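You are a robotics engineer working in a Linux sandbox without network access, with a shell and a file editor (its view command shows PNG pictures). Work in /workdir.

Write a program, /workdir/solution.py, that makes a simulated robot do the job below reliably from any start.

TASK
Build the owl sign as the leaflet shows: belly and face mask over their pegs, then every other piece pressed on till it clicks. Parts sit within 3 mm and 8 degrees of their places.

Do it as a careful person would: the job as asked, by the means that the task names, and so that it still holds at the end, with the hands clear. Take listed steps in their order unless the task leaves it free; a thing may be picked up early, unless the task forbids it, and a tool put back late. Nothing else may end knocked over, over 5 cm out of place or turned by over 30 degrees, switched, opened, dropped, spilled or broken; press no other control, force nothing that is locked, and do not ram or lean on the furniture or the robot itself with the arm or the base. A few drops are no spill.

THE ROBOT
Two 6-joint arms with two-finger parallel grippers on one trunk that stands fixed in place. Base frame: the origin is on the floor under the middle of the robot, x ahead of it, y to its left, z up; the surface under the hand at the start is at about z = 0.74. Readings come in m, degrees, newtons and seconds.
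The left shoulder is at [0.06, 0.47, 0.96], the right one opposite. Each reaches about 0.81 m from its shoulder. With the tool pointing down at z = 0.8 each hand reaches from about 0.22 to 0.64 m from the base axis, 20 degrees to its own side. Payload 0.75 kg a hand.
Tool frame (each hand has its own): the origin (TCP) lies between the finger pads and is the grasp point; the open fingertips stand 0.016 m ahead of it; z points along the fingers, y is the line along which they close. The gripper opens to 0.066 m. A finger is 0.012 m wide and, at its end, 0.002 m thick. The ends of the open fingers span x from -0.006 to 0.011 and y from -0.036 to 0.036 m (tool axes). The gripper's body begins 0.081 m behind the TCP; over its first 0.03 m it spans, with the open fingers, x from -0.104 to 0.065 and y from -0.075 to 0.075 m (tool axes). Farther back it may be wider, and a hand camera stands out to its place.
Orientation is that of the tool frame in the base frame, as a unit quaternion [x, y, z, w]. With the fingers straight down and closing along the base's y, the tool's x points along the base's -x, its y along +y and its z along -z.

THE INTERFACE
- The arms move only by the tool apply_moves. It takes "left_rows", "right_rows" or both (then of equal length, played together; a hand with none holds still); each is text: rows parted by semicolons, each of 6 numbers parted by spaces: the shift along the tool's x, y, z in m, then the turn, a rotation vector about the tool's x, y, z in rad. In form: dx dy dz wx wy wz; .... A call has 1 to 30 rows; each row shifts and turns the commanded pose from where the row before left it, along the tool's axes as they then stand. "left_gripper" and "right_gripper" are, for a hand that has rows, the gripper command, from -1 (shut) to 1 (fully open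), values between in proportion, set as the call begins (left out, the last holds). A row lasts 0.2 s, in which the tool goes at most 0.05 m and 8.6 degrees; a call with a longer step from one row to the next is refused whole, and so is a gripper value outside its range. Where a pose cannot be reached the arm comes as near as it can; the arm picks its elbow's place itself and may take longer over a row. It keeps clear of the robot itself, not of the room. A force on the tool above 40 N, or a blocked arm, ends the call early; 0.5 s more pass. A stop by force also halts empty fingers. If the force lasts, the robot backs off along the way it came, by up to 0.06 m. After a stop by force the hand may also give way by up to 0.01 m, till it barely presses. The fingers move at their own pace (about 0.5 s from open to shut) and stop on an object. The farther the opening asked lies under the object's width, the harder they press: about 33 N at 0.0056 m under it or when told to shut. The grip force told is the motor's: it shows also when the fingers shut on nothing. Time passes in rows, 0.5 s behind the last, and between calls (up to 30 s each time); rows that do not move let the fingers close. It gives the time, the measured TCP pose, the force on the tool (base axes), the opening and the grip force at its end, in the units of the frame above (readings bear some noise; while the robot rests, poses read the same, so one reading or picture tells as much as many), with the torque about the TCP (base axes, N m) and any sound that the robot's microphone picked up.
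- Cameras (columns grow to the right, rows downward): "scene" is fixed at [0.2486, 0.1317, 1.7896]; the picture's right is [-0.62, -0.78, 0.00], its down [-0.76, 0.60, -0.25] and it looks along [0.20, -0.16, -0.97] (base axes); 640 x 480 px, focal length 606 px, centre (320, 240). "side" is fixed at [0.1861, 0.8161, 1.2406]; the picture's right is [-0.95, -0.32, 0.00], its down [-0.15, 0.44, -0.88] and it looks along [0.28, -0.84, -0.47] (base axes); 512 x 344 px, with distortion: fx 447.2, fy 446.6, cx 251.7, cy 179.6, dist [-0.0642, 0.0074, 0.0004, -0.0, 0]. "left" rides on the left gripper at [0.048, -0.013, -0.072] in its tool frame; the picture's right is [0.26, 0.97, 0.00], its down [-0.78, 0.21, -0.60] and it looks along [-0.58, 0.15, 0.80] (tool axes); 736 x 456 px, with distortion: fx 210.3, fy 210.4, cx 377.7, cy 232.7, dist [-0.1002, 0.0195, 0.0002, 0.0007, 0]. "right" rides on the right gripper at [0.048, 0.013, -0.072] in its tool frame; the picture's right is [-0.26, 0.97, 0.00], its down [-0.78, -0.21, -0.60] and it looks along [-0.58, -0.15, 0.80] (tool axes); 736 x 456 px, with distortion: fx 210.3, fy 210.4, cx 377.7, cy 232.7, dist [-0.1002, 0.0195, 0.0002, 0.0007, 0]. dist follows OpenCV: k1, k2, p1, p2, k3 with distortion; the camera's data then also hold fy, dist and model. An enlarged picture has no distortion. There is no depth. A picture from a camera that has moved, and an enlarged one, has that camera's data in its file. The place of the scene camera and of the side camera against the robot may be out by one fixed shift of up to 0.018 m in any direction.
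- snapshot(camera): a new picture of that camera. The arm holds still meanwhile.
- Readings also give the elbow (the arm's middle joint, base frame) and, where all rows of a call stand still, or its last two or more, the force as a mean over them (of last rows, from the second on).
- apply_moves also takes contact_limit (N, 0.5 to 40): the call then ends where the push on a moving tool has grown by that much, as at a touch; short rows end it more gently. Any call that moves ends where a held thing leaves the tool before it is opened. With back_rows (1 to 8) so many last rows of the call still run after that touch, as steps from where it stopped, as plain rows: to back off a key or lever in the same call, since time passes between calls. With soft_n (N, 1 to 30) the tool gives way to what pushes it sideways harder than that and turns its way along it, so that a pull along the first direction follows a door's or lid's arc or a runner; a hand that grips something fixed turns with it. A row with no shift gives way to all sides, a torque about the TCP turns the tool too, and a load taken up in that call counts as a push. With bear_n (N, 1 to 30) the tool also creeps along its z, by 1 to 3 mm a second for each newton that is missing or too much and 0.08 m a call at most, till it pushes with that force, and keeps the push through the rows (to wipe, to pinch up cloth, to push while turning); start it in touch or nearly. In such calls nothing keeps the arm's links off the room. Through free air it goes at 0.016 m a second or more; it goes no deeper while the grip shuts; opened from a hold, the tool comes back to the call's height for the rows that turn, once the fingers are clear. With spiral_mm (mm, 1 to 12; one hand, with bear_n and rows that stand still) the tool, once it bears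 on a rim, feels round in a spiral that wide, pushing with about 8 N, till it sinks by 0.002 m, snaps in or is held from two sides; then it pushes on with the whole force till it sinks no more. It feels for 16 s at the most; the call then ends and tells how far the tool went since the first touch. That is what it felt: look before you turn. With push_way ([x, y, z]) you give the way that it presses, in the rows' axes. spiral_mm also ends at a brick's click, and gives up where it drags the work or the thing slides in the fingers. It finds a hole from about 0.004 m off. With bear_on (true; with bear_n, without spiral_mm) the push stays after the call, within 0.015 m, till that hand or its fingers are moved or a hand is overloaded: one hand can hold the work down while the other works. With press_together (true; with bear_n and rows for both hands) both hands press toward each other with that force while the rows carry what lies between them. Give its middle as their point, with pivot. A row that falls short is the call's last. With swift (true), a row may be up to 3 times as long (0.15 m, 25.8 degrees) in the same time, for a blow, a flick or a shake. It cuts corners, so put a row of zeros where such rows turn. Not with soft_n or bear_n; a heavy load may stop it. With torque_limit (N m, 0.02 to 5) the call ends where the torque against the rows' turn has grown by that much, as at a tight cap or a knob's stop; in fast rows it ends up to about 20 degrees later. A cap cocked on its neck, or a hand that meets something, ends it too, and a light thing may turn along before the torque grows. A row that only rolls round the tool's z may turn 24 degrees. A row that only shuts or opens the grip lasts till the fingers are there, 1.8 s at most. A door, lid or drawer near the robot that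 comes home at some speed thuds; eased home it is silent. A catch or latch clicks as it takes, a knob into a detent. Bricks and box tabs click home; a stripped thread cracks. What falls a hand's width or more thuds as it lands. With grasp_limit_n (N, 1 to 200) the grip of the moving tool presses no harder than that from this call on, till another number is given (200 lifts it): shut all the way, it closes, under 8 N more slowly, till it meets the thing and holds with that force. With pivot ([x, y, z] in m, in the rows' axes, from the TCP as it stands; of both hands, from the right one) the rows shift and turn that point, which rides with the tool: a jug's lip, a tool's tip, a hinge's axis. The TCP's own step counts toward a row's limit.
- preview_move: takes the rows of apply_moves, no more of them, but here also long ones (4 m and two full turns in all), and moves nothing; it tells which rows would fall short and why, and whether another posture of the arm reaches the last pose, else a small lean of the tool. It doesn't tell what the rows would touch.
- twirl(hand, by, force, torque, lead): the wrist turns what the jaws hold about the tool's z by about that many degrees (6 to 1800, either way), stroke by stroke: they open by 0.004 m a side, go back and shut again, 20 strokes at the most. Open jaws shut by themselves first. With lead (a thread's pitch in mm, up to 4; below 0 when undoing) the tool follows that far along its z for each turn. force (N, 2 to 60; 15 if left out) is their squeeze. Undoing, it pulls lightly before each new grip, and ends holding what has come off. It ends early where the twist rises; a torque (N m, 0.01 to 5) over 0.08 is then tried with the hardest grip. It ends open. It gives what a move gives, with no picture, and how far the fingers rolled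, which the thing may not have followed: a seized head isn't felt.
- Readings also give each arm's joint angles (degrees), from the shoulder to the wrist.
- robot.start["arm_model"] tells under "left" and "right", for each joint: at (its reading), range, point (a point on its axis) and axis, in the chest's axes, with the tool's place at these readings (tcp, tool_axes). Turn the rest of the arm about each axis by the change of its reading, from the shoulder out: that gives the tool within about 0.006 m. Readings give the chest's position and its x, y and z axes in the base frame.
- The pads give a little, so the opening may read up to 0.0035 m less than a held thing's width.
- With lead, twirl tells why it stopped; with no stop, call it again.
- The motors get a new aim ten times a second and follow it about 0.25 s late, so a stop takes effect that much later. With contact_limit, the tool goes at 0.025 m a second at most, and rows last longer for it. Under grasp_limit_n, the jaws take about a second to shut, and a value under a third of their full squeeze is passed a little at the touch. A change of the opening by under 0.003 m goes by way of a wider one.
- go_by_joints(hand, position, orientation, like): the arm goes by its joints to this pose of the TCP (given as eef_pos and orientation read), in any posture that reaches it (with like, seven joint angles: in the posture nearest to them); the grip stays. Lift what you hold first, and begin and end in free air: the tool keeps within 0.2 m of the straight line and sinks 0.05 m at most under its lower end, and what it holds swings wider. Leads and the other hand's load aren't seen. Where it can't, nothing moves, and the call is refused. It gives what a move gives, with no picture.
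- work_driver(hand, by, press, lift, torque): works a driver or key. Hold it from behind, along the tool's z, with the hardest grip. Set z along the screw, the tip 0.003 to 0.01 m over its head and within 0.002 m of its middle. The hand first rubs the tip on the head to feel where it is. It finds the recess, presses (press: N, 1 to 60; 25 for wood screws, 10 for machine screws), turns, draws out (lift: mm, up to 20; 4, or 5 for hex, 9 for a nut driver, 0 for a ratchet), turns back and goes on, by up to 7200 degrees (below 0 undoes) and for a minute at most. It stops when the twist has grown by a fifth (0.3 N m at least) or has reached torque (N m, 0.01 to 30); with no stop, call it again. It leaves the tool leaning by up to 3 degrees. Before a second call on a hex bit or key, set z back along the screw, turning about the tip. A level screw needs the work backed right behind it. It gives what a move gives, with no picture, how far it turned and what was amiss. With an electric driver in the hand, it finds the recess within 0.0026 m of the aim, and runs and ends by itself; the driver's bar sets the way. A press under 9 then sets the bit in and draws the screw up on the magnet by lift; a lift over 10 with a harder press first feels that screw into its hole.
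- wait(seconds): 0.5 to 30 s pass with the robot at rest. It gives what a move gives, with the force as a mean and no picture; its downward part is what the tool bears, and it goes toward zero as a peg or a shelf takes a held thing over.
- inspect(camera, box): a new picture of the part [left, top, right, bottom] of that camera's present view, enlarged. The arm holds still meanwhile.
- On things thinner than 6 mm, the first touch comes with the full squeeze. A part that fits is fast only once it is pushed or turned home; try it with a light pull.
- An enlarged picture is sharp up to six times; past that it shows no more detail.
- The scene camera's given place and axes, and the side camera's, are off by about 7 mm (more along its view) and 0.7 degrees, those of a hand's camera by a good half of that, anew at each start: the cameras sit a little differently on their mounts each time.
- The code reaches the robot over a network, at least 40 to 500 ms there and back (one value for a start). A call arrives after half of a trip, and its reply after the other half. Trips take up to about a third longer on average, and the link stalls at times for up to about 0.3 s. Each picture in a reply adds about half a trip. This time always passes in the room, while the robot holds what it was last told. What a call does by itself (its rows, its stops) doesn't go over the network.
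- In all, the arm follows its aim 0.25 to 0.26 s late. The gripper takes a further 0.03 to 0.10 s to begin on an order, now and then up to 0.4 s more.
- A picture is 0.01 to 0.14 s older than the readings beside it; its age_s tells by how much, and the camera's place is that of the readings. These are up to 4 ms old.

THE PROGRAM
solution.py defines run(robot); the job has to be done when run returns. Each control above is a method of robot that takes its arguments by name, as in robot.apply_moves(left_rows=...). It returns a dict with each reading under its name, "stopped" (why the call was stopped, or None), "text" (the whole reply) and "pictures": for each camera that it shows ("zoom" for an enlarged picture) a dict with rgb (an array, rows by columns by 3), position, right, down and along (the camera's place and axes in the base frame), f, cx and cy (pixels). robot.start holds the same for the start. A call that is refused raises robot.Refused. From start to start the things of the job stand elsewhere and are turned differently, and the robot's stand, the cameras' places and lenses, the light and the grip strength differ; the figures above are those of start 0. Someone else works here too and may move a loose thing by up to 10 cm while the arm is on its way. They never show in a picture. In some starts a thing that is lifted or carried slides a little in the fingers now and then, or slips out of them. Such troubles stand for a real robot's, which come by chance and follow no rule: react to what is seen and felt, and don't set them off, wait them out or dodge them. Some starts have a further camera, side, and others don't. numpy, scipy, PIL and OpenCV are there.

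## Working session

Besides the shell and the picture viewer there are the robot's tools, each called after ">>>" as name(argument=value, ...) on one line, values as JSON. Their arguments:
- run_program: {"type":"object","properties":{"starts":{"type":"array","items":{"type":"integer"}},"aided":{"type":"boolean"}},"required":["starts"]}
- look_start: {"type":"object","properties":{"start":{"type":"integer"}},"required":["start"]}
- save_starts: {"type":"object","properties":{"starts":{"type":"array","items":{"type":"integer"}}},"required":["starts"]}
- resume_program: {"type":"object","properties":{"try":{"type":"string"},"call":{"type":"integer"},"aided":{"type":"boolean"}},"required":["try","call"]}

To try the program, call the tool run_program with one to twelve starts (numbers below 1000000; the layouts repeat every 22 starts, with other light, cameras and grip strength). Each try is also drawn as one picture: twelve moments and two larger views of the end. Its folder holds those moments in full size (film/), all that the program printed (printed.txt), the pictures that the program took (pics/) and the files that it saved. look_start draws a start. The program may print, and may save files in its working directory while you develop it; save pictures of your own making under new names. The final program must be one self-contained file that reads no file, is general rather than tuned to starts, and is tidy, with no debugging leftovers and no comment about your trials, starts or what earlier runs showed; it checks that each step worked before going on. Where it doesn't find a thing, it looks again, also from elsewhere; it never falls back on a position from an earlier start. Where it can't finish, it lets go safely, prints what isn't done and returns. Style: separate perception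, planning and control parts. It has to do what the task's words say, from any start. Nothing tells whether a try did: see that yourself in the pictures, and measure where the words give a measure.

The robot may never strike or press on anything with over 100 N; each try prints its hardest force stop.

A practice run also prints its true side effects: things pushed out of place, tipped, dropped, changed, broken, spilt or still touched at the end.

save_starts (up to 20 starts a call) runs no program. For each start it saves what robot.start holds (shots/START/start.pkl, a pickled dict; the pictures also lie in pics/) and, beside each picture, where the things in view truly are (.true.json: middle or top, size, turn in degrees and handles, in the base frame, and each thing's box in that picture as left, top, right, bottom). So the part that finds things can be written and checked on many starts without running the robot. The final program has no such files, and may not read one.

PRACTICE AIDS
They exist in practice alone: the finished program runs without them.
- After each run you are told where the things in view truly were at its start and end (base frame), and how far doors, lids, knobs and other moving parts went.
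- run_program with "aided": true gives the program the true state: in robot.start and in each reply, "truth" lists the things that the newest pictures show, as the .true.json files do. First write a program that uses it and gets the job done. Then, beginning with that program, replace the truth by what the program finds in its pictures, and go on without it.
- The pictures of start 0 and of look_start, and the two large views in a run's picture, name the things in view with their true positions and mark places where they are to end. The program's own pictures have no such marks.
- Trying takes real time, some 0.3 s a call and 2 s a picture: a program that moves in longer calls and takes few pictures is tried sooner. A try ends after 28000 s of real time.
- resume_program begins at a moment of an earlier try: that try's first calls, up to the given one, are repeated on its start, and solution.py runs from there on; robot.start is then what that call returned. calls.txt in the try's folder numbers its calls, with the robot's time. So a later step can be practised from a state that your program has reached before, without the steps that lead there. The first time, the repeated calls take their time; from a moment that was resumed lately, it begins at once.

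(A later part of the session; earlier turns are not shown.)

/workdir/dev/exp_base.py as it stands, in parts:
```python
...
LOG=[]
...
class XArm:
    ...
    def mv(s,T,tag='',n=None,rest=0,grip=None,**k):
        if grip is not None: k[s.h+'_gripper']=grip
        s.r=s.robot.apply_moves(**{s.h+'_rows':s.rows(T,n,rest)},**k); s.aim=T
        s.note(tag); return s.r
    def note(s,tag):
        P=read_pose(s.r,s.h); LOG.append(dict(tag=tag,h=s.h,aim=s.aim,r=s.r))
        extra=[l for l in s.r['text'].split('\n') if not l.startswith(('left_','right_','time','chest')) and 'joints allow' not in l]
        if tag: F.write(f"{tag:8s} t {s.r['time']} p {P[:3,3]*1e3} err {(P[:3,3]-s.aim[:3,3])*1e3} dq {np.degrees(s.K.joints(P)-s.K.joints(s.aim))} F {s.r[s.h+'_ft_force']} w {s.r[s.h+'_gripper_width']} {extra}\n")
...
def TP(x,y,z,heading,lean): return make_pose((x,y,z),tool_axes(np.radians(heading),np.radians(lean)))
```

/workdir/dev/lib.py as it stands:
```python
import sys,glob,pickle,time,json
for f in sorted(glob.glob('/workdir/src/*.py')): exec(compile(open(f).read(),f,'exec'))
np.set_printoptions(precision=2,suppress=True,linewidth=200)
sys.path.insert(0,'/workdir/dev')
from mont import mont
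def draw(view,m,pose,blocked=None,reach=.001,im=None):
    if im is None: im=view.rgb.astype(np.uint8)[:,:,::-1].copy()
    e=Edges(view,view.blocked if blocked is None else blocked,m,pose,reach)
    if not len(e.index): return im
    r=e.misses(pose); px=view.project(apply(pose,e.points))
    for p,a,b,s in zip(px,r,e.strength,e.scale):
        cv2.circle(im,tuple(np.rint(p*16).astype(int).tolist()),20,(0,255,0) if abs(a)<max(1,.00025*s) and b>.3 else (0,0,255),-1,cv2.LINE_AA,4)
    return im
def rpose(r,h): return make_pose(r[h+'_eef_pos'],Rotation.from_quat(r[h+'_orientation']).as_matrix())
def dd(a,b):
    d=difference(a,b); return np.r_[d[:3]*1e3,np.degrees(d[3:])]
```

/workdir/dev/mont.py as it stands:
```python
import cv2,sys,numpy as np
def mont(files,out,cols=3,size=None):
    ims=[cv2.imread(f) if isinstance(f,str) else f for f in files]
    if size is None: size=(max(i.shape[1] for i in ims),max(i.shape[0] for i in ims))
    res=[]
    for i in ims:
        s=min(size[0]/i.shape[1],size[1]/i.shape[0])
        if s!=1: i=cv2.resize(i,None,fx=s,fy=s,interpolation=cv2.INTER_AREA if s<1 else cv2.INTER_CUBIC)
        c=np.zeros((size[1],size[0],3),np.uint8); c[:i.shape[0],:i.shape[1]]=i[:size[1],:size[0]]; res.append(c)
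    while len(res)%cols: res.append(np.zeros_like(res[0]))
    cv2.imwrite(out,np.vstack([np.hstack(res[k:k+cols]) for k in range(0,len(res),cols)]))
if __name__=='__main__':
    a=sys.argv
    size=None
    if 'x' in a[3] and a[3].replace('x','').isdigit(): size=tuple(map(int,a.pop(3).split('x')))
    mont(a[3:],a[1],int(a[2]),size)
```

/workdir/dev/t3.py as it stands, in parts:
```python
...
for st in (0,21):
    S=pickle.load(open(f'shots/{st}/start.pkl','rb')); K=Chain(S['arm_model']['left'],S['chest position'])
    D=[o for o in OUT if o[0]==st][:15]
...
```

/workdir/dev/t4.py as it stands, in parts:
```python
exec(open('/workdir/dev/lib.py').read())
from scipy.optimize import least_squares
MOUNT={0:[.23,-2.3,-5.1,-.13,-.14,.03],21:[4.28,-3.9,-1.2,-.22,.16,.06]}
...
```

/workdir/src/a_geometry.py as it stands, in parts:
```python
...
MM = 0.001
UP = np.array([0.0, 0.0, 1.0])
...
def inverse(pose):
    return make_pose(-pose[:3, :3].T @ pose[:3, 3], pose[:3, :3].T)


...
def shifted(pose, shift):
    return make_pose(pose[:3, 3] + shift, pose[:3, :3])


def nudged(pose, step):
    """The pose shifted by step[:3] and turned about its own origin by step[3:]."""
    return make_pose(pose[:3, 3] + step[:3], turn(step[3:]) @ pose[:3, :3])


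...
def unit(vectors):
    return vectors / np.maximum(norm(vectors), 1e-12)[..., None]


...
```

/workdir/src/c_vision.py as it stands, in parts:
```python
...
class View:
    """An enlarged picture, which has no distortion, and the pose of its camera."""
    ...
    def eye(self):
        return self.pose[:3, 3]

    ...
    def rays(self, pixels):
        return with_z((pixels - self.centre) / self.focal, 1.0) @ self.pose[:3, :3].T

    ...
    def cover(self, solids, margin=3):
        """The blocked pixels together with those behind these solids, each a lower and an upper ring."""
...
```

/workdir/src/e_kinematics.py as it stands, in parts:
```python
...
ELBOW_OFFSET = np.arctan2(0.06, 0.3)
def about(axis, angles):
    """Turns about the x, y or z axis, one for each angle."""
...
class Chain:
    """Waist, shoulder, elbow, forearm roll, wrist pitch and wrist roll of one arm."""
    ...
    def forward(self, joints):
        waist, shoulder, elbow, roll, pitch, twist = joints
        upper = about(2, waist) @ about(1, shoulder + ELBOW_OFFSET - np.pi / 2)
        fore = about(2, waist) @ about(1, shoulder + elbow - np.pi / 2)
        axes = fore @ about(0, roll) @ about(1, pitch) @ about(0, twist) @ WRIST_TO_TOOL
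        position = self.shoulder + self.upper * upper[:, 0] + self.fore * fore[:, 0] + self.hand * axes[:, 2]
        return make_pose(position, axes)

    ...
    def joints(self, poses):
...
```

View /workdir/view/a.png

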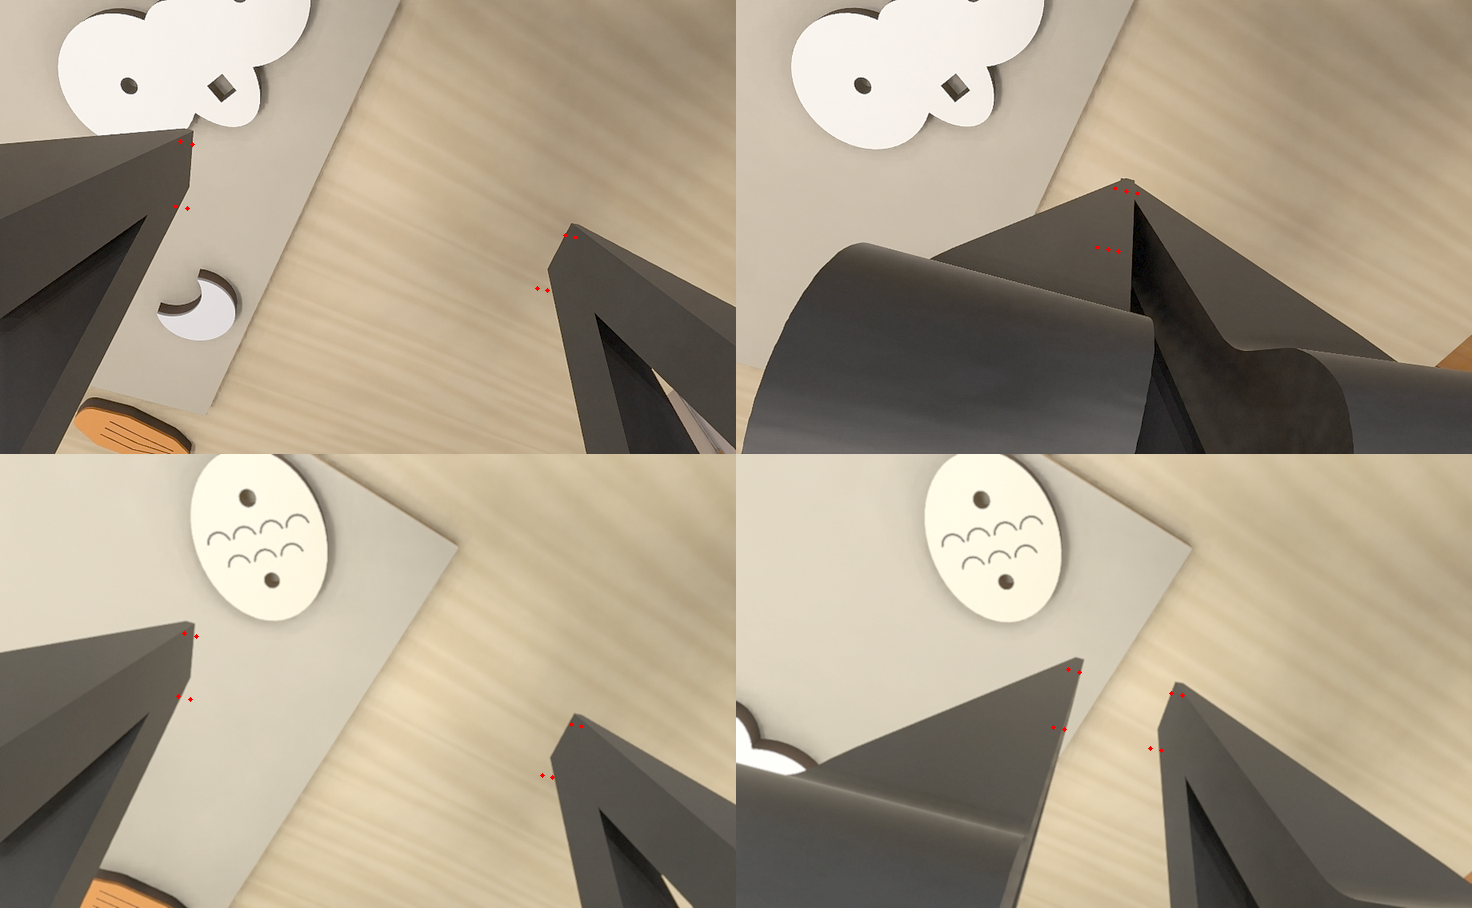

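```bash
cd /workdir && cat > dev/t5.py <<'EOF'
exec(open('/workdir/dev/t4.py').read().split("for st in")[0])
def views(st):
    L=pickle.load(open(f'/workdir/runs/008_start{st}/log.pkl','rb')); V=[]
    for e in L:
        if e['tag'] in('finger','plaque') and 'z' in e:
            v=View(e['z']); T=rpose(e['r'],'left'); M=inverse(T)@v.given_pose; m=np.array(MOUNT[st]); v.pose=nudged(M,np.r_[m[:3]*MM,np.radians(m[3:])]); V.append((v,e['r']['left_gripper_width']))
    return V
V=views(0)
def tri(name,s,*lines):
    N=[];D=[]
    for (v,w),l in zip(V,lines):
        if l is None: continue
        n=unit(np.cross(*v.rays(np.array(l,float)))); N.append(n); D.append(n@(v.eye-[0,s*w/2,0]))
    N=np.array(N);D=np.array(D)
    print(name,[np.linalg.lstsq(N[:,:2],D-N[:,2]*z*MM,rcond=None)[0]*1e3*[1,s] for z in(16,0,-20,-40)])
tri('L outer',-1,[(187,128),(0,144)],[(287,153),(0,207)],None,[(386,179),(195,259)])
tri('R outer',1,[(579,225),(736,307)],[(491,204),(736,345)],None,[(398,181),(660,359)])
tri('R inner low',1,[(548,269),(585,453)],[(464,250),(491,453)])
tri('L inner low',-1,[(189,186),(55,453)],[(287,211),(203,453)])
tri('L inner up',-1,[(193,131),(0,217)],[(294.5,156),(180,278)])
def hull(w):
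    S=[]
    for s in(-1,1):
        ring=lambda z,x0,x1,y0,y1:[(x,s*(w*500+y),z) for x,y in((x0,y0),(x1,y0),(x1,y1),(x0,y1))]
        S.append(np.array([ring(16,-2,8,0,2),ring(-40,-17,20,2,25)])*MM)
        S.append(np.array([ring(-34,-20,24,2,45),ring(-55,-20,24,2,60)])*MM)
    return S
ims=[]
for v,w in [V[0],V[1],V[3],V[5]]:
    im=np.clip((v.rgb/255)**.6*255,0,255).astype(np.uint8)[:,:,::-1].copy()
    m=v.cover(hull(w),0); cv2.drawContours(im,cv2.findContours(m,cv2.RETR_LIST,cv2.CHAIN_APPROX_NONE)[0],-1,(0,0,255)); ims.append(im)
mont(ims,'view/a.png',2,(552,342))
EOF
python3 dev/t5.py
```

```text
L outer [array([ 9.06, -0.03]), array([12.32,  6.93]), array([16.38, 15.63]), array([20.45, 24.33])]
R outer [array([ 9.41, -2.7 ]), array([12.99,  3.4 ]), array([17.46, 11.02]), array([21.94, 18.64])]
R inner low [array([ 0.35, -1.11]), array([-7.35,  1.69]), array([-16.98,   5.2 ]), array([-26.61,   8.7 ])]
L inner low [array([-1.91,  0.02]), array([-7.34,  1.48]), array([-14.14,   3.3 ]), array([-20.94,   5.13])]
L inner up [array([7.34, 1.15]), array([10.46,  2.98]), array([14.36,  5.27]), array([18.25,  7.55])]
```

View /workdir/view/a.png

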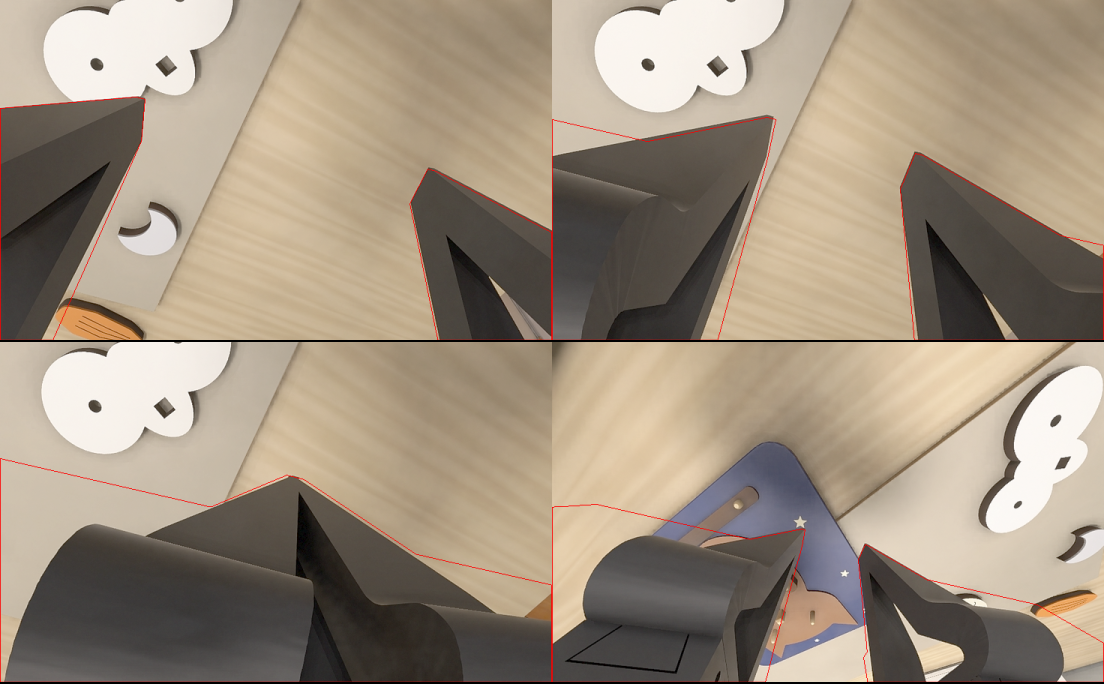

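```bash
cd /workdir
cat > dev/exp5.py <<'EOF'
def run(robot):
    A=XArm(robot,'left'); R=XArm(robot,'right'); R.mv(TP(.25,-.53,1.02,0,0))
    rng=np.random.default_rng(1)
    for T in (TP(.40,.10,.84,-45,10),TP(.53,.0,.84,-50,30),TP(.42,.12,.84,110,-25)):
        A.mv(T,'base'); q0=A.K.joints(T); q=q0.copy()
        for k in range(45):
            step=rng.normal(size=6)*np.radians(rng.choice([.15,.4,1.0]))*(rng.random(6)<.7)
            q=q+step-.15*(q-q0)
            A.mv(A.K.forward(q),n=1)
            if k%5==4: A.r=robot.wait(seconds=1.0); A.note('')
    pickle.dump((LOG,{k:v for k,v in robot.start.items() if k!='pictures'}),open('log.pkl','wb'))
EOF
cat src/a_geometry.py src/e_kinematics.py dev/exp_base.py dev/exp5.py > solution.py
```

```text
(no output)
```

>>> run_program(starts=[0,21])

```text
start 0: the program ran to its end; ended at 181 s after 166 calls; force stops 0; side effects: none; picture: runs/009_start0/film.png
truly, at the start (base frame, m): owl plaque middle [0.371, 0.017, 0.764], turned -93.0 degrees; owl belly middle [0.545, 0.197, 0.754], turned 134.0 degrees; owl face mask middle [0.401, 0.286, 0.754], turned 154.0 degrees; owl branch middle [0.543, -0.17, 0.754], turned -11.0 degrees; owl right wing middle [0.3, -0.156, 0.745], turned 35.0 degrees; owl left wing middle [0.643, 0.329, 0.745], turned 171.0 degrees; owl beak middle [0.507, -0.317, 0.754], turned -47.0 degrees; owl eye middle [0.381, -0.287, 0.754], turned 115.0 degrees; owl eye middle [0.52, -0.246, 0.754], turned 80.0 degrees; owl moon middle [0.521, 0.33, 0.754], turned 85.0 degrees; beige work board middle [0.487, 0.016, 0.744], turned -87.0 degrees
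truly, at the end (base frame, m): owl plaque middle [0.371, 0.017, 0.764], turned -93.0 degrees; owl belly middle [0.545, 0.197, 0.754], turned 134.0 degrees; owl face mask middle [0.401, 0.286, 0.754], turned 154.0 degrees; owl branch middle [0.543, -0.17, 0.754], turned -11.0 degrees; owl right wing middle [0.3, -0.156, 0.745], turned 35.0 degrees; owl left wing middle [0.643, 0.329, 0.745], turned 171.0 degrees; owl beak middle [0.507, -0.317, 0.754], turned -47.0 degrees; owl eye middle [0.381, -0.287, 0.754], turned 115.0 degrees; owl eye middle [0.52, -0.246, 0.754], turned 80.0 degrees; owl moon middle [0.521, 0.33, 0.754], turned 85.0 degrees; beige work board middle [0.487, 0.016, 0.744], turned -87.0 degrees; owl sign leaflet middle [0.81, 0.077, 0.873], turned -95.0 degrees

start 21: the program ran to its end; ended at 211 s after 166 calls; force stops 0; side effects: none; picture: runs/009_start21/film.png
truly, at the start (base frame, m): owl plaque middle [0.481, 0.031, 0.764], turned -90.0 degrees; owl belly middle [0.386, 0.298, 0.754], turned -48.0 degrees; owl face mask middle [0.549, 0.222, 0.754], turned -90.0 degrees; owl branch middle [0.609, -0.203, 0.754], turned 106.0 degrees; owl right wing middle [0.349, -0.288, 0.753], turned -171.0 degrees; owl left wing middle [0.616, 0.319, 0.754], turned -179.0 degrees; owl beak middle [0.44, -0.313, 0.752], turned -140.0 degrees; owl eye middle [0.522, -0.123, 0.754], turned -86.0 degrees; owl eye middle [0.493, -0.3, 0.754], turned -110.0 degrees; owl moon middle [0.305, 0.145, 0.745], turned 110.0 degrees; beige work board middle [0.486, 0.031, 0.744], turned -90.0 degrees
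truly, at the end (base frame, m): owl plaque middle [0.481, 0.031, 0.764], turned -90.0 degrees; owl belly middle [0.386, 0.298, 0.754], turned -48.0 degrees; owl face mask middle [0.549, 0.222, 0.754], turned -90.0 degrees; owl branch middle [0.609, -0.203, 0.754], turned 106.0 degrees; owl right wing middle [0.349, -0.288, 0.753], turned -171.0 degrees; owl left wing middle [0.616, 0.319, 0.754], turned -179.0 degrees; owl beak middle [0.44, -0.313, 0.752], turned -140.0 degrees; owl eye middle [0.522, -0.123, 0.754], turned -86.0 degrees; owl eye middle [0.493, -0.3, 0.754], turned -110.0 degrees; owl moon middle [0.305, 0.145, 0.745], turned 110.0 degrees; beige work board middle [0.486, 0.031, 0.744], turned -90.0 degrees; owl sign leaflet middle [0.797, -0.002, 0.873], turned -91.0 degrees
```

```bash
cd /workdir && cat > dev/t6.py <<'EOF'
exec(open('/workdir/dev/lib.py').read())
import matplotlib; matplotlib.use('Agg'); import matplotlib.pyplot as plt
fig,ax=plt.subplots(6,4,figsize=(16,11))
for c,st in enumerate((0,21)):
    L,S=pickle.load(open(f'runs/009_start{st}/log.pkl','rb')); K=Chain(S['arm_model']['left'],S['chest position'])
    L=[e for e in L if e['h']=='left']
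    C=np.degrees([K.joints(e['aim']) for e in L]); Q=np.degrees([K.joints(rpose(e['r'],'left')) for e in L]); tag=np.array([e['tag']=='base' for e in L]); seg=np.cumsum(tag)
    still=np.r_[False,np.abs(np.diff(C,axis=0)).max(1)<1e-9]
    for j in range(6):
        pull=C[1:,j]-Q[:-1,j]; mv=np.diff(Q[:,j]); ok=~tag[1:]
        ax[j,2*c].scatter(pull[ok&~still[1:]],mv[ok&~still[1:]],c=seg[1:][ok&~still[1:]],s=8); ax[j,2*c].scatter(pull[still[1:]],mv[still[1:]],c='r',s=8); ax[j,2*c].grid()
        m=seg==2; ax[j,2*c+1].plot(C[m,j],'.-'); ax[j,2*c+1].plot(Q[m,j],'.-'); ax[j,2*c+1].grid()
plt.tight_layout(); plt.savefig('view/a.png',dpi=80)
EOF
python3 dev/t6.py
```

```text
Traceback (most recent call last):
  File "/workdir/dev/t6.py", line 2, in <module>
    import matplotlib; matplotlib.use('Agg'); import matplotlib.pyplot as plt
    ^^^^^^^^^^^^^^^^^
ModuleNotFoundError: No module named 'matplotlib'
```

View /workdir/view/a.png

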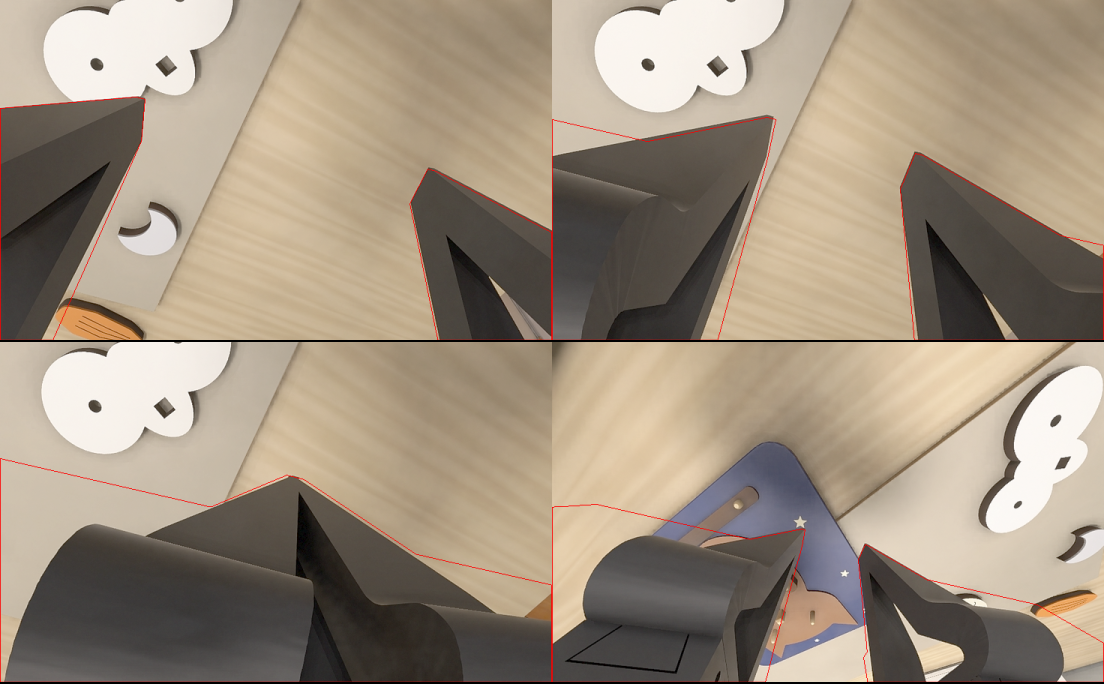

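```bash
cd /workdir && cat > dev/plot.py <<'EOF'
import cv2,numpy as np
def plot(series,xl,yl,size=(300,170),title='',grid=.5,lines=False):
    im=np.full((size[1],size[0],3),255,np.uint8)
    px=lambda x,y:(int((x-xl[0])/(xl[1]-xl[0])*size[0]),int((yl[1]-y)/(yl[1]-yl[0])*size[1]))
    for g in np.arange(-40,40)*grid:
        c=(150,)*3 if g==0 else (225,)*3
        if not lines: cv2.line(im,px(g,yl[0]),px(g,yl[1]),c)
        cv2.line(im,px(xl[0],g),px(xl[1],g),c)
    for x,y,c in series:
        P=[px(a,b) for a,b in zip(x,y)]
        for p in P: cv2.circle(im,p,2,c,-1)
        if lines:
            for a,b in zip(P,P[1:]): cv2.line(im,a,b,c)
    cv2.putText(im,title,(3,12),0,.4,(0,0,0)); cv2.rectangle(im,(0,0),(size[0]-1,size[1]-1),(0,0,0)); return im
EOF
cat > dev/t6.py <<'EOF'
exec(open('/workdir/dev/lib.py').read())
from plot import plot
ims=[None]*24
for c,st in enumerate((0,21)):
    L,S=pickle.load(open(f'runs/009_start{st}/log.pkl','rb')); K=Chain(S['arm_model']['left'],S['chest position'])
    L=[e for e in L if e['h']=='left']
    C=np.degrees([K.joints(e['aim']) for e in L]); Q=np.degrees([K.joints(rpose(e['r'],'left')) for e in L]); tag=np.array([e['tag']=='base' for e in L]); seg=np.cumsum(tag)
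    still=np.r_[False,np.abs(np.diff(C,axis=0)).max(1)<1e-9]
    for j in range(6):
        pull=C[1:,j]-Q[:-1,j]; mv=np.diff(Q[:,j]); ok=~tag[1:]&~still[1:]
        ims[4*j+2*c]=plot([(pull[ok&(seg[1:]==k+1)],mv[ok&(seg[1:]==k+1)],col) for k,col in enumerate([(255,0,0),(0,160,0),(0,0,0)])]+[(pull[still[1:]],mv[still[1:]],(0,0,255))],(-2,2),(-1.2,1.2),title=f'{st} j{j}')
        m=seg==2; n=np.arange(m.sum()); o=C[m,j].mean(); ims[4*j+2*c+1]=plot([(n,C[m,j]-o,(255,0,0)),(n,Q[m,j]-o,(0,0,255))],(0,55),(-2,2),lines=True)
mont(ims,'view/a.png',4)
EOF
python3 dev/t6.py
```

```text
(no output)
```

View /workdir/view/a.png

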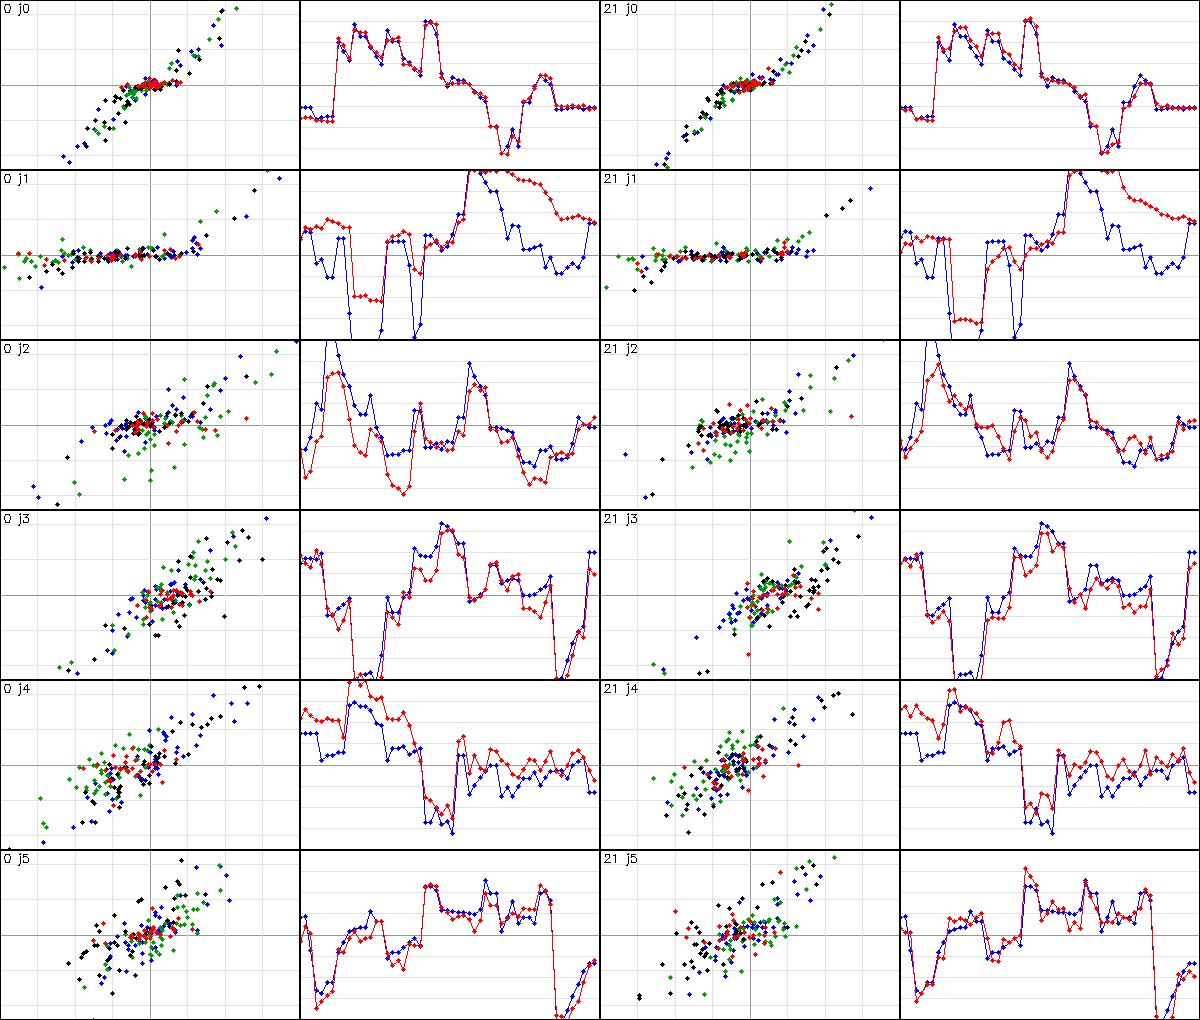

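```bash
cd /workdir && cat > dev/t7.py <<'EOF'
exec(open('/workdir/dev/lib.py').read())
OUT=pickle.load(open('dev/hand.pkl','rb'))
for st in (0,21):
    Ms=[o[4] for o in OUT if o[0]==st]; D=np.array([dd(m,Ms[0]) for m in Ms]); print('mount scatter',D.std(0))
for st in (0,21):
    L,S=pickle.load(open(f'runs/009_start{st}/log.pkl','rb')); K=Chain(S['arm_model']['left'],S['chest position'])
    L=[e for e in L if e['h']=='left']
    Q=np.degrees([K.joints(rpose(e['r'],'left')) for e in L]); J=np.array([np.delete(e['r']['left_joint angles'],2) for e in L])*[-1,1,1,-1,1,-1]
    print((Q-J).mean(0),(Q-J).std(0))
    D=np.array([dd(K.forward(np.radians(j)),rpose(e['r'],'left')) for j,e in zip(J,L)]); print(D.mean(0),D.std(0))
    D=np.array([K.shoulder+K.upper*(about(2,np.radians(j[0]))@about(1,np.radians(j[1])+ELBOW_OFFSET-np.pi/2))[:,0]-e['r']['left_elbow'] for j,e in zip(J,L)])*1e3; print('elbow',D.mean(0),D.std(0))
print(L[5]['r']['text'])
EOF
python3 dev/t7.py; sed -i "s/Q=np.degrees(\[K.joints(rpose(e\['r'\],'left')) for e in L\])/Q=np.array([np.delete(e['r']['left_joint angles'],2) for e in L])*[-1,1,1,-1,1,-1]/" dev/t6.py; python3 dev/t6.py
```

```text
mount scatter [0.33 0.28 0.22 0.07 0.09 0.14]
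mount scatter [0.48 0.21 0.33 0.05 0.13 0.07]
[ 0.   -0.09  0.07  0.03 -0.   -0.07] [0.04 0.05 0.08 0.1  0.1  0.1 ]
[ 0.09 -0.17 -0.48  0.02  0.   -0.04] [0.3  0.26 0.34 0.07 0.06 0.06]
elbow [-0.12 -0.01 -0.5 ] [1.6  1.59 1.43]
[-0.   -0.1   0.09  0.02 -0.   -0.07] [0.04 0.04 0.09 0.09 0.1  0.11]
[ 0.24 -0.2  -0.38  0.01 -0.01 -0.04] [0.31 0.28 0.34 0.07 0.06 0.06]
elbow [-0.09 -0.37 -0.47] [1.5  1.64 1.3 ]
time: 9.7
left_eef_pos: [0.3937, 0.1037, 0.8392]
left_orientation: [0.385, 0.92, -0.033, 0.07]
left_ft_force: [2.5, -2.8, -1.1]
left_ft_torque: [-0.05, -0.06, -0.01]
left_gripper_width: 0.0661
left_grip_force: 0.1
left_joint angles: [47.6, 30.9, 0.0, 89.2, 0.1, 51.0, 2.1]
left_elbow: [0.1974, 0.321, 1.1863]
right_eef_pos: [0.2512, -0.5284, 1.0192]
right_orientation: [0.001, 1.0, 0.005, 0.002]
right_ft_force: [1.6, -0.8, 0.7]
right_ft_torque: [0.02, -0.05, 0.02]
right_gripper_width: 0.0657
right_grip_force: 0.0
right_joint angles: [-17.6, -30.0, 0.0, 125.8, 0.6, 84.2, -17.6]
right_elbow: [-0.0335, -0.4394, 1.2485]
left joints allow a turn about the tool's z of: [170.0, -170.0]
chest position: [0.0, -0.0, 0.9599]
chest axes: [[1.0, 0.0, 0.0], [0.0, 1.0, 0.0], [0.0, 0.0, 1.0]]
```

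View /workdir/view/a.png

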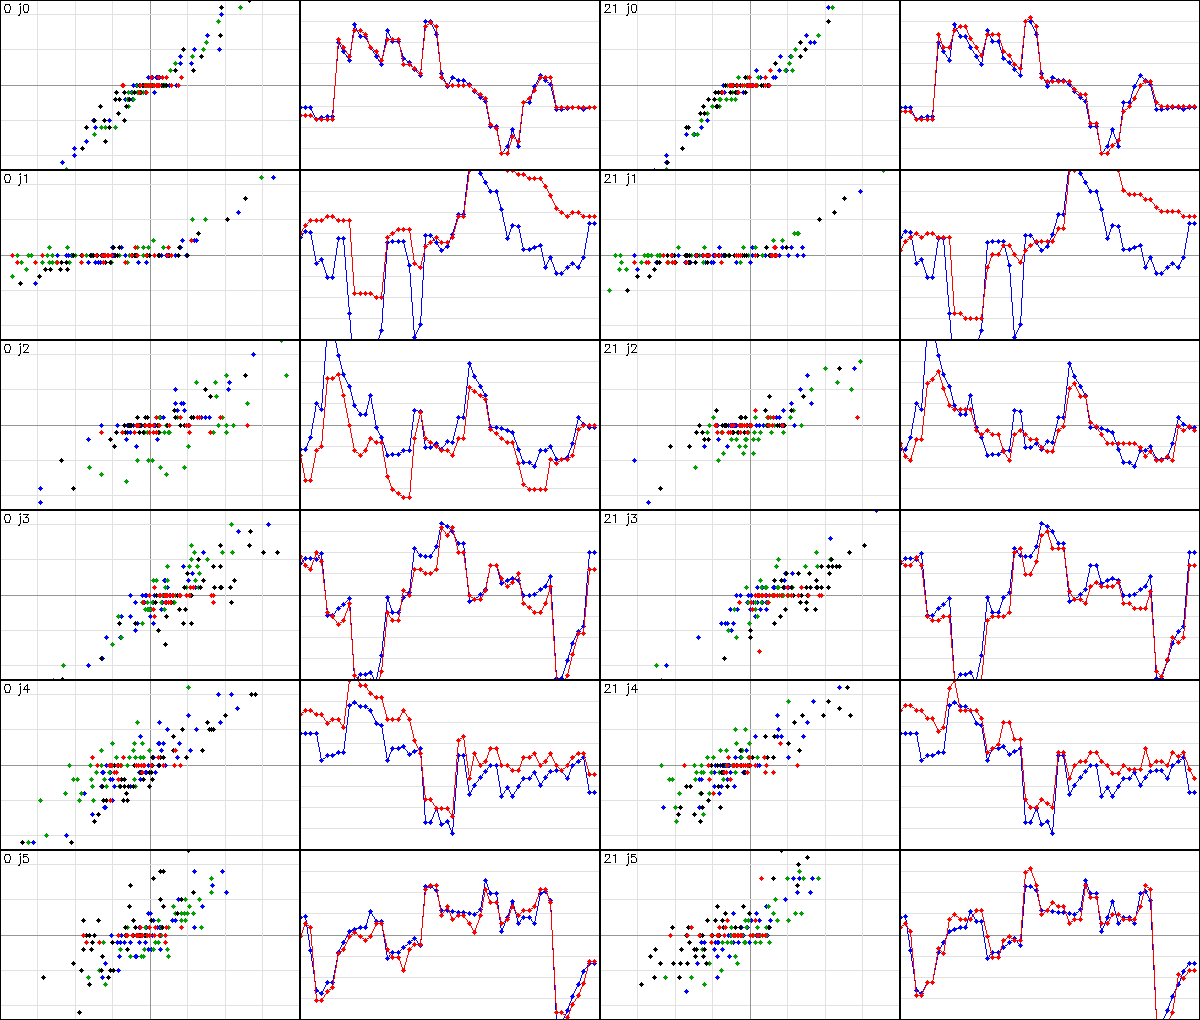

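```bash
cd /workdir && cat > dev/t8.py <<'EOF'
exec(open('/workdir/dev/lib.py').read())
from scipy.optimize import least_squares
for st in (0,21):
    L,S=pickle.load(open(f'runs/009_start{st}/log.pkl','rb')); K=Chain(S['arm_model']['left'],S['chest position'])
    L=[e for e in L if e['h']=='left']
    C=np.degrees([K.joints(e['aim']) for e in L]); Q=np.array([np.delete(e['r']['left_joint angles'],2) for e in L])*[-1,1,1,-1,1,-1]
    seg=np.cumsum([e['tag']=='base' for e in L])
    if st==0:
        for k in np.flatnonzero(seg==2)[1:34]: print(k,'dC',C[k]-C[k-1],'dQ',Q[k]-Q[k-1],'Q-C',Q[k]-C[k],'err',dd(rpose(L[k]['r'],'left'),L[k]['aim'])[:3])
    for s in(1,2,3):
        I=np.flatnonzero(seg==s)[1:]; X=np.c_[C[I]-C[I-1],C[I-1]-Q[I-1],np.ones(len(I))]; Y=Q[I]-Q[I-1]
        B=np.linalg.solve(X.T@X+.05*np.eye(13),X.T@Y)
        if st==0 and s==2: print(B.T)
        print(st,s,'res',(Y-X@B).std(0))
EOF
python3 dev/t8.py
```

```text
56 dC [ 0.    0.13  0.    0.14 -0.    0.01] dQ [ 0.   0.2 -0.6 -0.2  0.1  0.3] Q-C [-0.19  0.15 -0.74 -0.18  0.55 -0.17] err [-1.53 -2.85  2.38]
57 dC [ 0.   -0.02  0.27 -0.02  0.01 -0.79] dQ [ 0.   0.1  0.  -0.1  0.  -0.1] Q-C [-0.19  0.27 -1.02 -0.25  0.53  0.52] err [-0.72 -3.75  3.92]
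58 dC [-0.28 -0.72  0.81 -0.02 -0.   -0.94] dQ [-0.1  0.   0.7  0.4 -0.1 -1.7] Q-C [-0.01  0.99 -1.13  0.16  0.44 -0.23] err [ 1.08 -0.68 -4.45]
59 dC [ 0.04  0.09 -0.16  0.13 -0.63 -0.08] dQ [ 0.   0.   0.1 -0.2  0.   0. ] Q-C [-0.05  0.9  -0.86 -0.17  1.07 -0.15] err [-2.22 -0.13 -5.67]
60 dC [ 0.04 -0.44  2.04 -1.46  0.1   0.27] dQ [ 0.   0.1  1.6 -1.2 -0.2  0.2] Q-C [-0.09  1.44 -1.3   0.09  0.77 -0.22] err [-0.93 -0.92 -8.76]
61 dC [0. 0. 0. 0. 0. 0.] dQ [ 0.   0.   0.  -0.1  0.1  0.1] Q-C [-0.09  1.44 -1.3  -0.01  0.87 -0.12] err [-1.23 -1.12 -8.46]
62 dC [ 1.75  0.92 -0.75  0.18  0.08  0.71] dQ [ 1.9 -0.1  0.1 -0.2  0.   0.8] Q-C [ 0.07  0.42 -0.45 -0.4   0.79 -0.03] err [-1.26  0.49 -2.63]
63 dC [-0.23  0.   -0.47  0.08  0.01  0.22] dQ [-0.2  0.  -0.5  0.1 -0.2  0.1] Q-C [ 0.1   0.41 -0.49 -0.38  0.57 -0.15] err [ 0.3   0.89 -1.76]
64 dC [-0.2  -1.77 -0.26  0.14  1.09  0.26] dQ [-0.2  0.  -0.7  0.4  1.1  0.3] Q-C [ 0.09  2.19 -0.92 -0.12  0.58 -0.11] err [ -1.55   1.79 -18.85]
65 dC [ 0.85 -1.9  -0.46 -2.    0.08  0.05] dQ [ 0.6 -1.7 -0.6 -1.7  0.3  0.1] Q-C [-0.15  2.39 -1.06  0.17  0.8  -0.07] err [ -2.82   0.21 -21.71]
66 dC [-0.29  0.56 -0.22  0.2  -0.11  0.04] dQ [ 0.   0.  -0.1 -0.1 -0.4 -0.1] Q-C [ 0.14  1.83 -0.95 -0.13  0.51 -0.21] err [  0.22   1.33 -15.2 ]
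67 dC [0. 0. 0. 0. 0. 0.] dQ [-0.1  0.   0.1  0.   0.  -0.1] Q-C [ 0.04  1.83 -0.85 -0.13  0.51 -0.31] err [ -0.28   0.93 -15.1 ]
68 dC [-0.25  0.47  0.45  0.06 -0.1   0.37] dQ [-0.3  0.   0.3  0.  -0.2  0.1] Q-C [-0.01  1.36 -1.   -0.19  0.41 -0.58] err [-0.13 -0.53 -8.86]
69 dC [-0.21  0.11 -0.74 -0.3  -0.3  -0.24] dQ [-0.1 -0.1 -0.1 -0.4 -0.1  0.3] Q-C [ 0.1   1.15 -0.36 -0.29  0.61 -0.04] err [ -1.88   1.91 -12.  ]
70 dC [-0.18  0.39 -0.24  0.68 -0.04  0.02] dQ [-0.2  0.   0.   0.6  0.   0. ] Q-C [ 0.08  0.77 -0.12 -0.37  0.64 -0.06] err [-1.66  2.09 -8.28]
71 dC [ 0.8   2.06 -0.43  1.37 -0.82 -0.88] dQ [ 0.5  1.4 -0.8  1.4 -0.5 -0.6] Q-C [-0.21  0.11 -0.49 -0.34  0.97  0.22] err [-3.47 -2.04  0.91]
72 dC [-0.27  0.02  0.02 -0.34  0.27  0.15] dQ [ 0.   0.1 -0.3 -0.2  0.  -0.2] Q-C [ 0.06  0.19 -0.81 -0.2   0.69 -0.13] err [ 0.81 -0.41  2.39]
73 dC [0. 0. 0. 0. 0. 0.] dQ [ 0.   0.1 -0.1  0.   0.   0. ] Q-C [ 0.06  0.29 -0.91 -0.2   0.69 -0.13] err [ 0.91 -0.61  2.49]
74 dC [-0.39  0.02  0.1   0.35  0.05  0.12] dQ [-0.6  0.  -0.1  0.7  0.2 -0.3] Q-C [-0.14  0.27 -1.12  0.15  0.84 -0.55] err [ 0.21 -2.16  3.14]
75 dC [-0.1  -0.57  0.    0.12 -0.18  0.11] dQ [ 0.   0.   0.  -0.1 -0.2  0.5] Q-C [-0.05  0.85 -1.12 -0.07  0.82 -0.16] err [-0.44 -0.86 -3.67]
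76 dC [-0.16 -1.7   0.92  1.03  0.07  0.09] dQ [-0.1 -0.8  1.4  0.6 -0.5  0.1] Q-C [ 0.01  1.75 -0.64 -0.5   0.25 -0.15] err [ -1.59   0.41 -15.62]
77 dC [-0.13  0.31 -0.02 -0.16  0.06 -0.15] dQ [-0.1 -0.1  0.6  0.  -0.3  0. ] Q-C [ 0.05  1.34 -0.02 -0.34 -0.11  0.01] err [ -1.29   1.7  -14.51]
78 dC [ 1.25  2.08 -0.83 -0.03 -1.73  1.39] dQ [ 1.1  0.5 -0.6 -0.1 -1.1  1.3] Q-C [-0.11 -0.25  0.21 -0.41  0.52 -0.08] err [-3.08 -0.36  0.86]
79 dC [0. 0. 0. 0. 0. 0.] dQ [ 0.1  0.1 -0.1  0.   0.   0.1] Q-C [-0.01 -0.15  0.11 -0.41  0.52  0.02] err [-2.18 -0.16  0.76]
80 dC [-0.29 -0.16  0.07  0.23  0.31 -0.11] dQ [-0.1  0.1 -0.1  0.1 -0.2  0. ] Q-C [ 0.18  0.12 -0.06 -0.55  0.01  0.13] err [ 1.06  0.91 -0.14]
81 dC [-0.93 -0.18 -0.14  0.54 -0.37 -0.47] dQ [-1.2 -0.1 -0.1  1.   0.  -0.7] Q-C [-0.09  0.2  -0.03 -0.08  0.38 -0.1 ] err [-2.25 -0.02 -2.6 ]
82 dC [-0.31  0.11  0.19 -0.06  0.08  0.01] dQ [-0.2  0.   0.  -0.2  0.   0.2] Q-C [ 0.02  0.09 -0.22 -0.22  0.3   0.09] err [0.05 0.46 0.03]
83 dC [ 0.23  0.27 -0.03 -0.13 -0.3  -0.02] dQ [ 0.   0.1 -0.1  0.2 -0.2 -0.3] Q-C [-0.2  -0.08 -0.29  0.11  0.4  -0.19] err [-1.15 -1.24  2.72]
84 dC [-0.08  0.48  0.6  -0.27  1.85 -0.04] dQ [ 0.   0.5  0.4 -0.6  1.8  0.1] Q-C [-0.12 -0.06 -0.49 -0.22  0.35 -0.06] err [-0.21 -1.75  4.15]
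85 dC [0. 0. 0. 0. 0. 0.] dQ [0.  0.  0.  0.  0.1 0. ] Q-C [-0.12 -0.06 -0.49 -0.22  0.45 -0.06] err [-0.31 -1.65  3.75]
86 dC [-0.09  1.43  1.25 -1.37 -0.93 -0.02] dQ [ 0.   1.1  1.2 -1.  -1.  -0.2] Q-C [-0.03 -0.39 -0.55  0.15  0.38 -0.24] err [ 2.   -1.55  7.71]
87 dC [-0.17 -0.2  -0.3   0.05  0.21 -0.01] dQ [-0.1  0.1 -0.1 -0.1  0.6 -0.2] Q-C [ 0.04 -0.09 -0.35  0.    0.76 -0.43] err [-0.86  0.26  2.25]
88 dC [-0.13 -0.27 -0.23  0.13  0.18  0.1 ] dQ [-0.1  0.  -0.1  0.  -0.3  0.4] Q-C [ 0.07  0.18 -0.22 -0.13  0.28 -0.13] err [ 0.35  0.95 -0.57]
0 1 res [0.09 0.13 0.17 0.14 0.18 0.15]
[[ 0.87  0.02 -0.06 -0.01  0.05  0.05  0.81 -0.03  0.02  0.05 -0.07 -0.04 -0.08]
 [-0.01  0.46  0.16  0.06  0.08 -0.07 -0.26  0.17 -0.05 -0.1  -0.19 -0.1   0.11]
 [ 0.    0.05  0.84  0.02  0.01 -0.02 -0.18 -0.04  0.38  0.09  0.37  0.15 -0.06]
 [-0.13 -0.01  0.02  0.87 -0.06  0.   -0.18  0.05  0.07  0.57  0.06 -0.05 -0.06]
 [ 0.08  0.   -0.11  0.01  0.82  0.01 -0.12  0.09  0.19 -0.18  0.55 -0.02  0.28]
 [ 0.21 -0.05 -0.05  0.04 -0.    0.76  0.57 -0.06 -0.19  0.17 -0.05  0.88 -0.08]]
0 2 res [0.08 0.18 0.21 0.14 0.16 0.14]
0 3 res [0.11 0.14 0.11 0.22 0.15 0.26]
21 1 res [0.1  0.15 0.14 0.11 0.16 0.13]
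21 2 res [0.11 0.18 0.13 0.12 0.15 0.18]
21 3 res [0.11 0.11 0.12 0.18 0.18 0.21]
```

```bash
cd /workdir && cat > dev/exp5.py <<'EOF'
def run(robot):
    A=XArm(robot,'left'); R=XArm(robot,'right'); R.mv(TP(.25,-.53,1.02,0,0))
    T=TP(.50,.03,.84,-45,28); A.mv(shifted(T,[0,0,.03])); A.mv(T,'base')
    rad=np.array([.707,-.707,0]); tan=np.array([.707,.707,0])
    for k in range(8): A.mv(shifted(T,[0,0,1e-5*(-1)**k]),'tiny',n=1)
    for k in range(6): A.mv(shifted(T,[0,0,.03])); A.mv(T,'ab1',n=1)
    for k in range(6): A.mv(shifted(T,[0,0,.03])); A.mv(T,'ab6',n=6,rest=3)
    for k in range(16): A.mv(shifted(T,tan*.0005*(k+1)),'tan',n=1)
    for k in range(16): A.mv(shifted(T,tan*.008+rad*.0005*(k+1)),'rad',n=1)
    for k in range(12): A.mv(shifted(T,tan*.008+rad*.008-UP*.002*(k+1)),'down',n=1)
    pickle.dump((LOG,{k:v for k,v in robot.start.items() if k!='pictures'}),open('log.pkl','wb'))
EOF
cat src/a_geometry.py src/e_kinematics.py dev/exp_base.py dev/exp5.py > solution.py
```

```text
(no output)
```

>>> run_program(starts=[21])

```text
start 21: the program ran to its end; ended at 97 s after 79 calls; force stops 0; side effects: none; picture: runs/010_start21/film.png
truly, at the start (base frame, m): owl plaque middle [0.481, 0.031, 0.764], turned -90.0 degrees; owl belly middle [0.386, 0.298, 0.754], turned -48.0 degrees; owl face mask middle [0.549, 0.222, 0.754], turned -90.0 degrees; owl branch middle [0.609, -0.203, 0.754], turned 106.0 degrees; owl right wing middle [0.349, -0.288, 0.753], turned -171.0 degrees; owl left wing middle [0.616, 0.319, 0.754], turned -179.0 degrees; owl beak middle [0.44, -0.313, 0.752], turned -140.0 degrees; owl eye middle [0.522, -0.123, 0.754], turned -86.0 degrees; owl eye middle [0.493, -0.3, 0.754], turned -110.0 degrees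; owl moon middle [0.305, 0.145, 0.745], turned 110.0 degrees; beige work board middle [0.486, 0.031, 0.744], turned -90.0 degrees
truly, at the end (base frame, m): owl plaque middle [0.481, 0.031, 0.764], turned -90.0 degrees; owl belly middle [0.386, 0.298, 0.754], turned -48.0 degrees; owl face mask middle [0.549, 0.222, 0.754], turned -90.0 degrees; owl branch middle [0.609, -0.203, 0.754], turned 106.0 degrees; owl right wing middle [0.349, -0.288, 0.753], turned -171.0 degrees; owl left wing middle [0.616, 0.319, 0.754], turned -179.0 degrees; owl beak middle [0.44, -0.313, 0.752], turned -140.0 degrees; owl eye middle [0.522, -0.123, 0.754], turned -86.0 degrees; owl eye middle [0.493, -0.3, 0.754], turned -110.0 degrees; owl moon middle [0.305, 0.145, 0.745], turned 110.0 degrees; beige work board middle [0.486, 0.031, 0.744], turned -90.0 degrees; owl sign leaflet middle [0.797, -0.002, 0.873], turned -91.0 degrees
```

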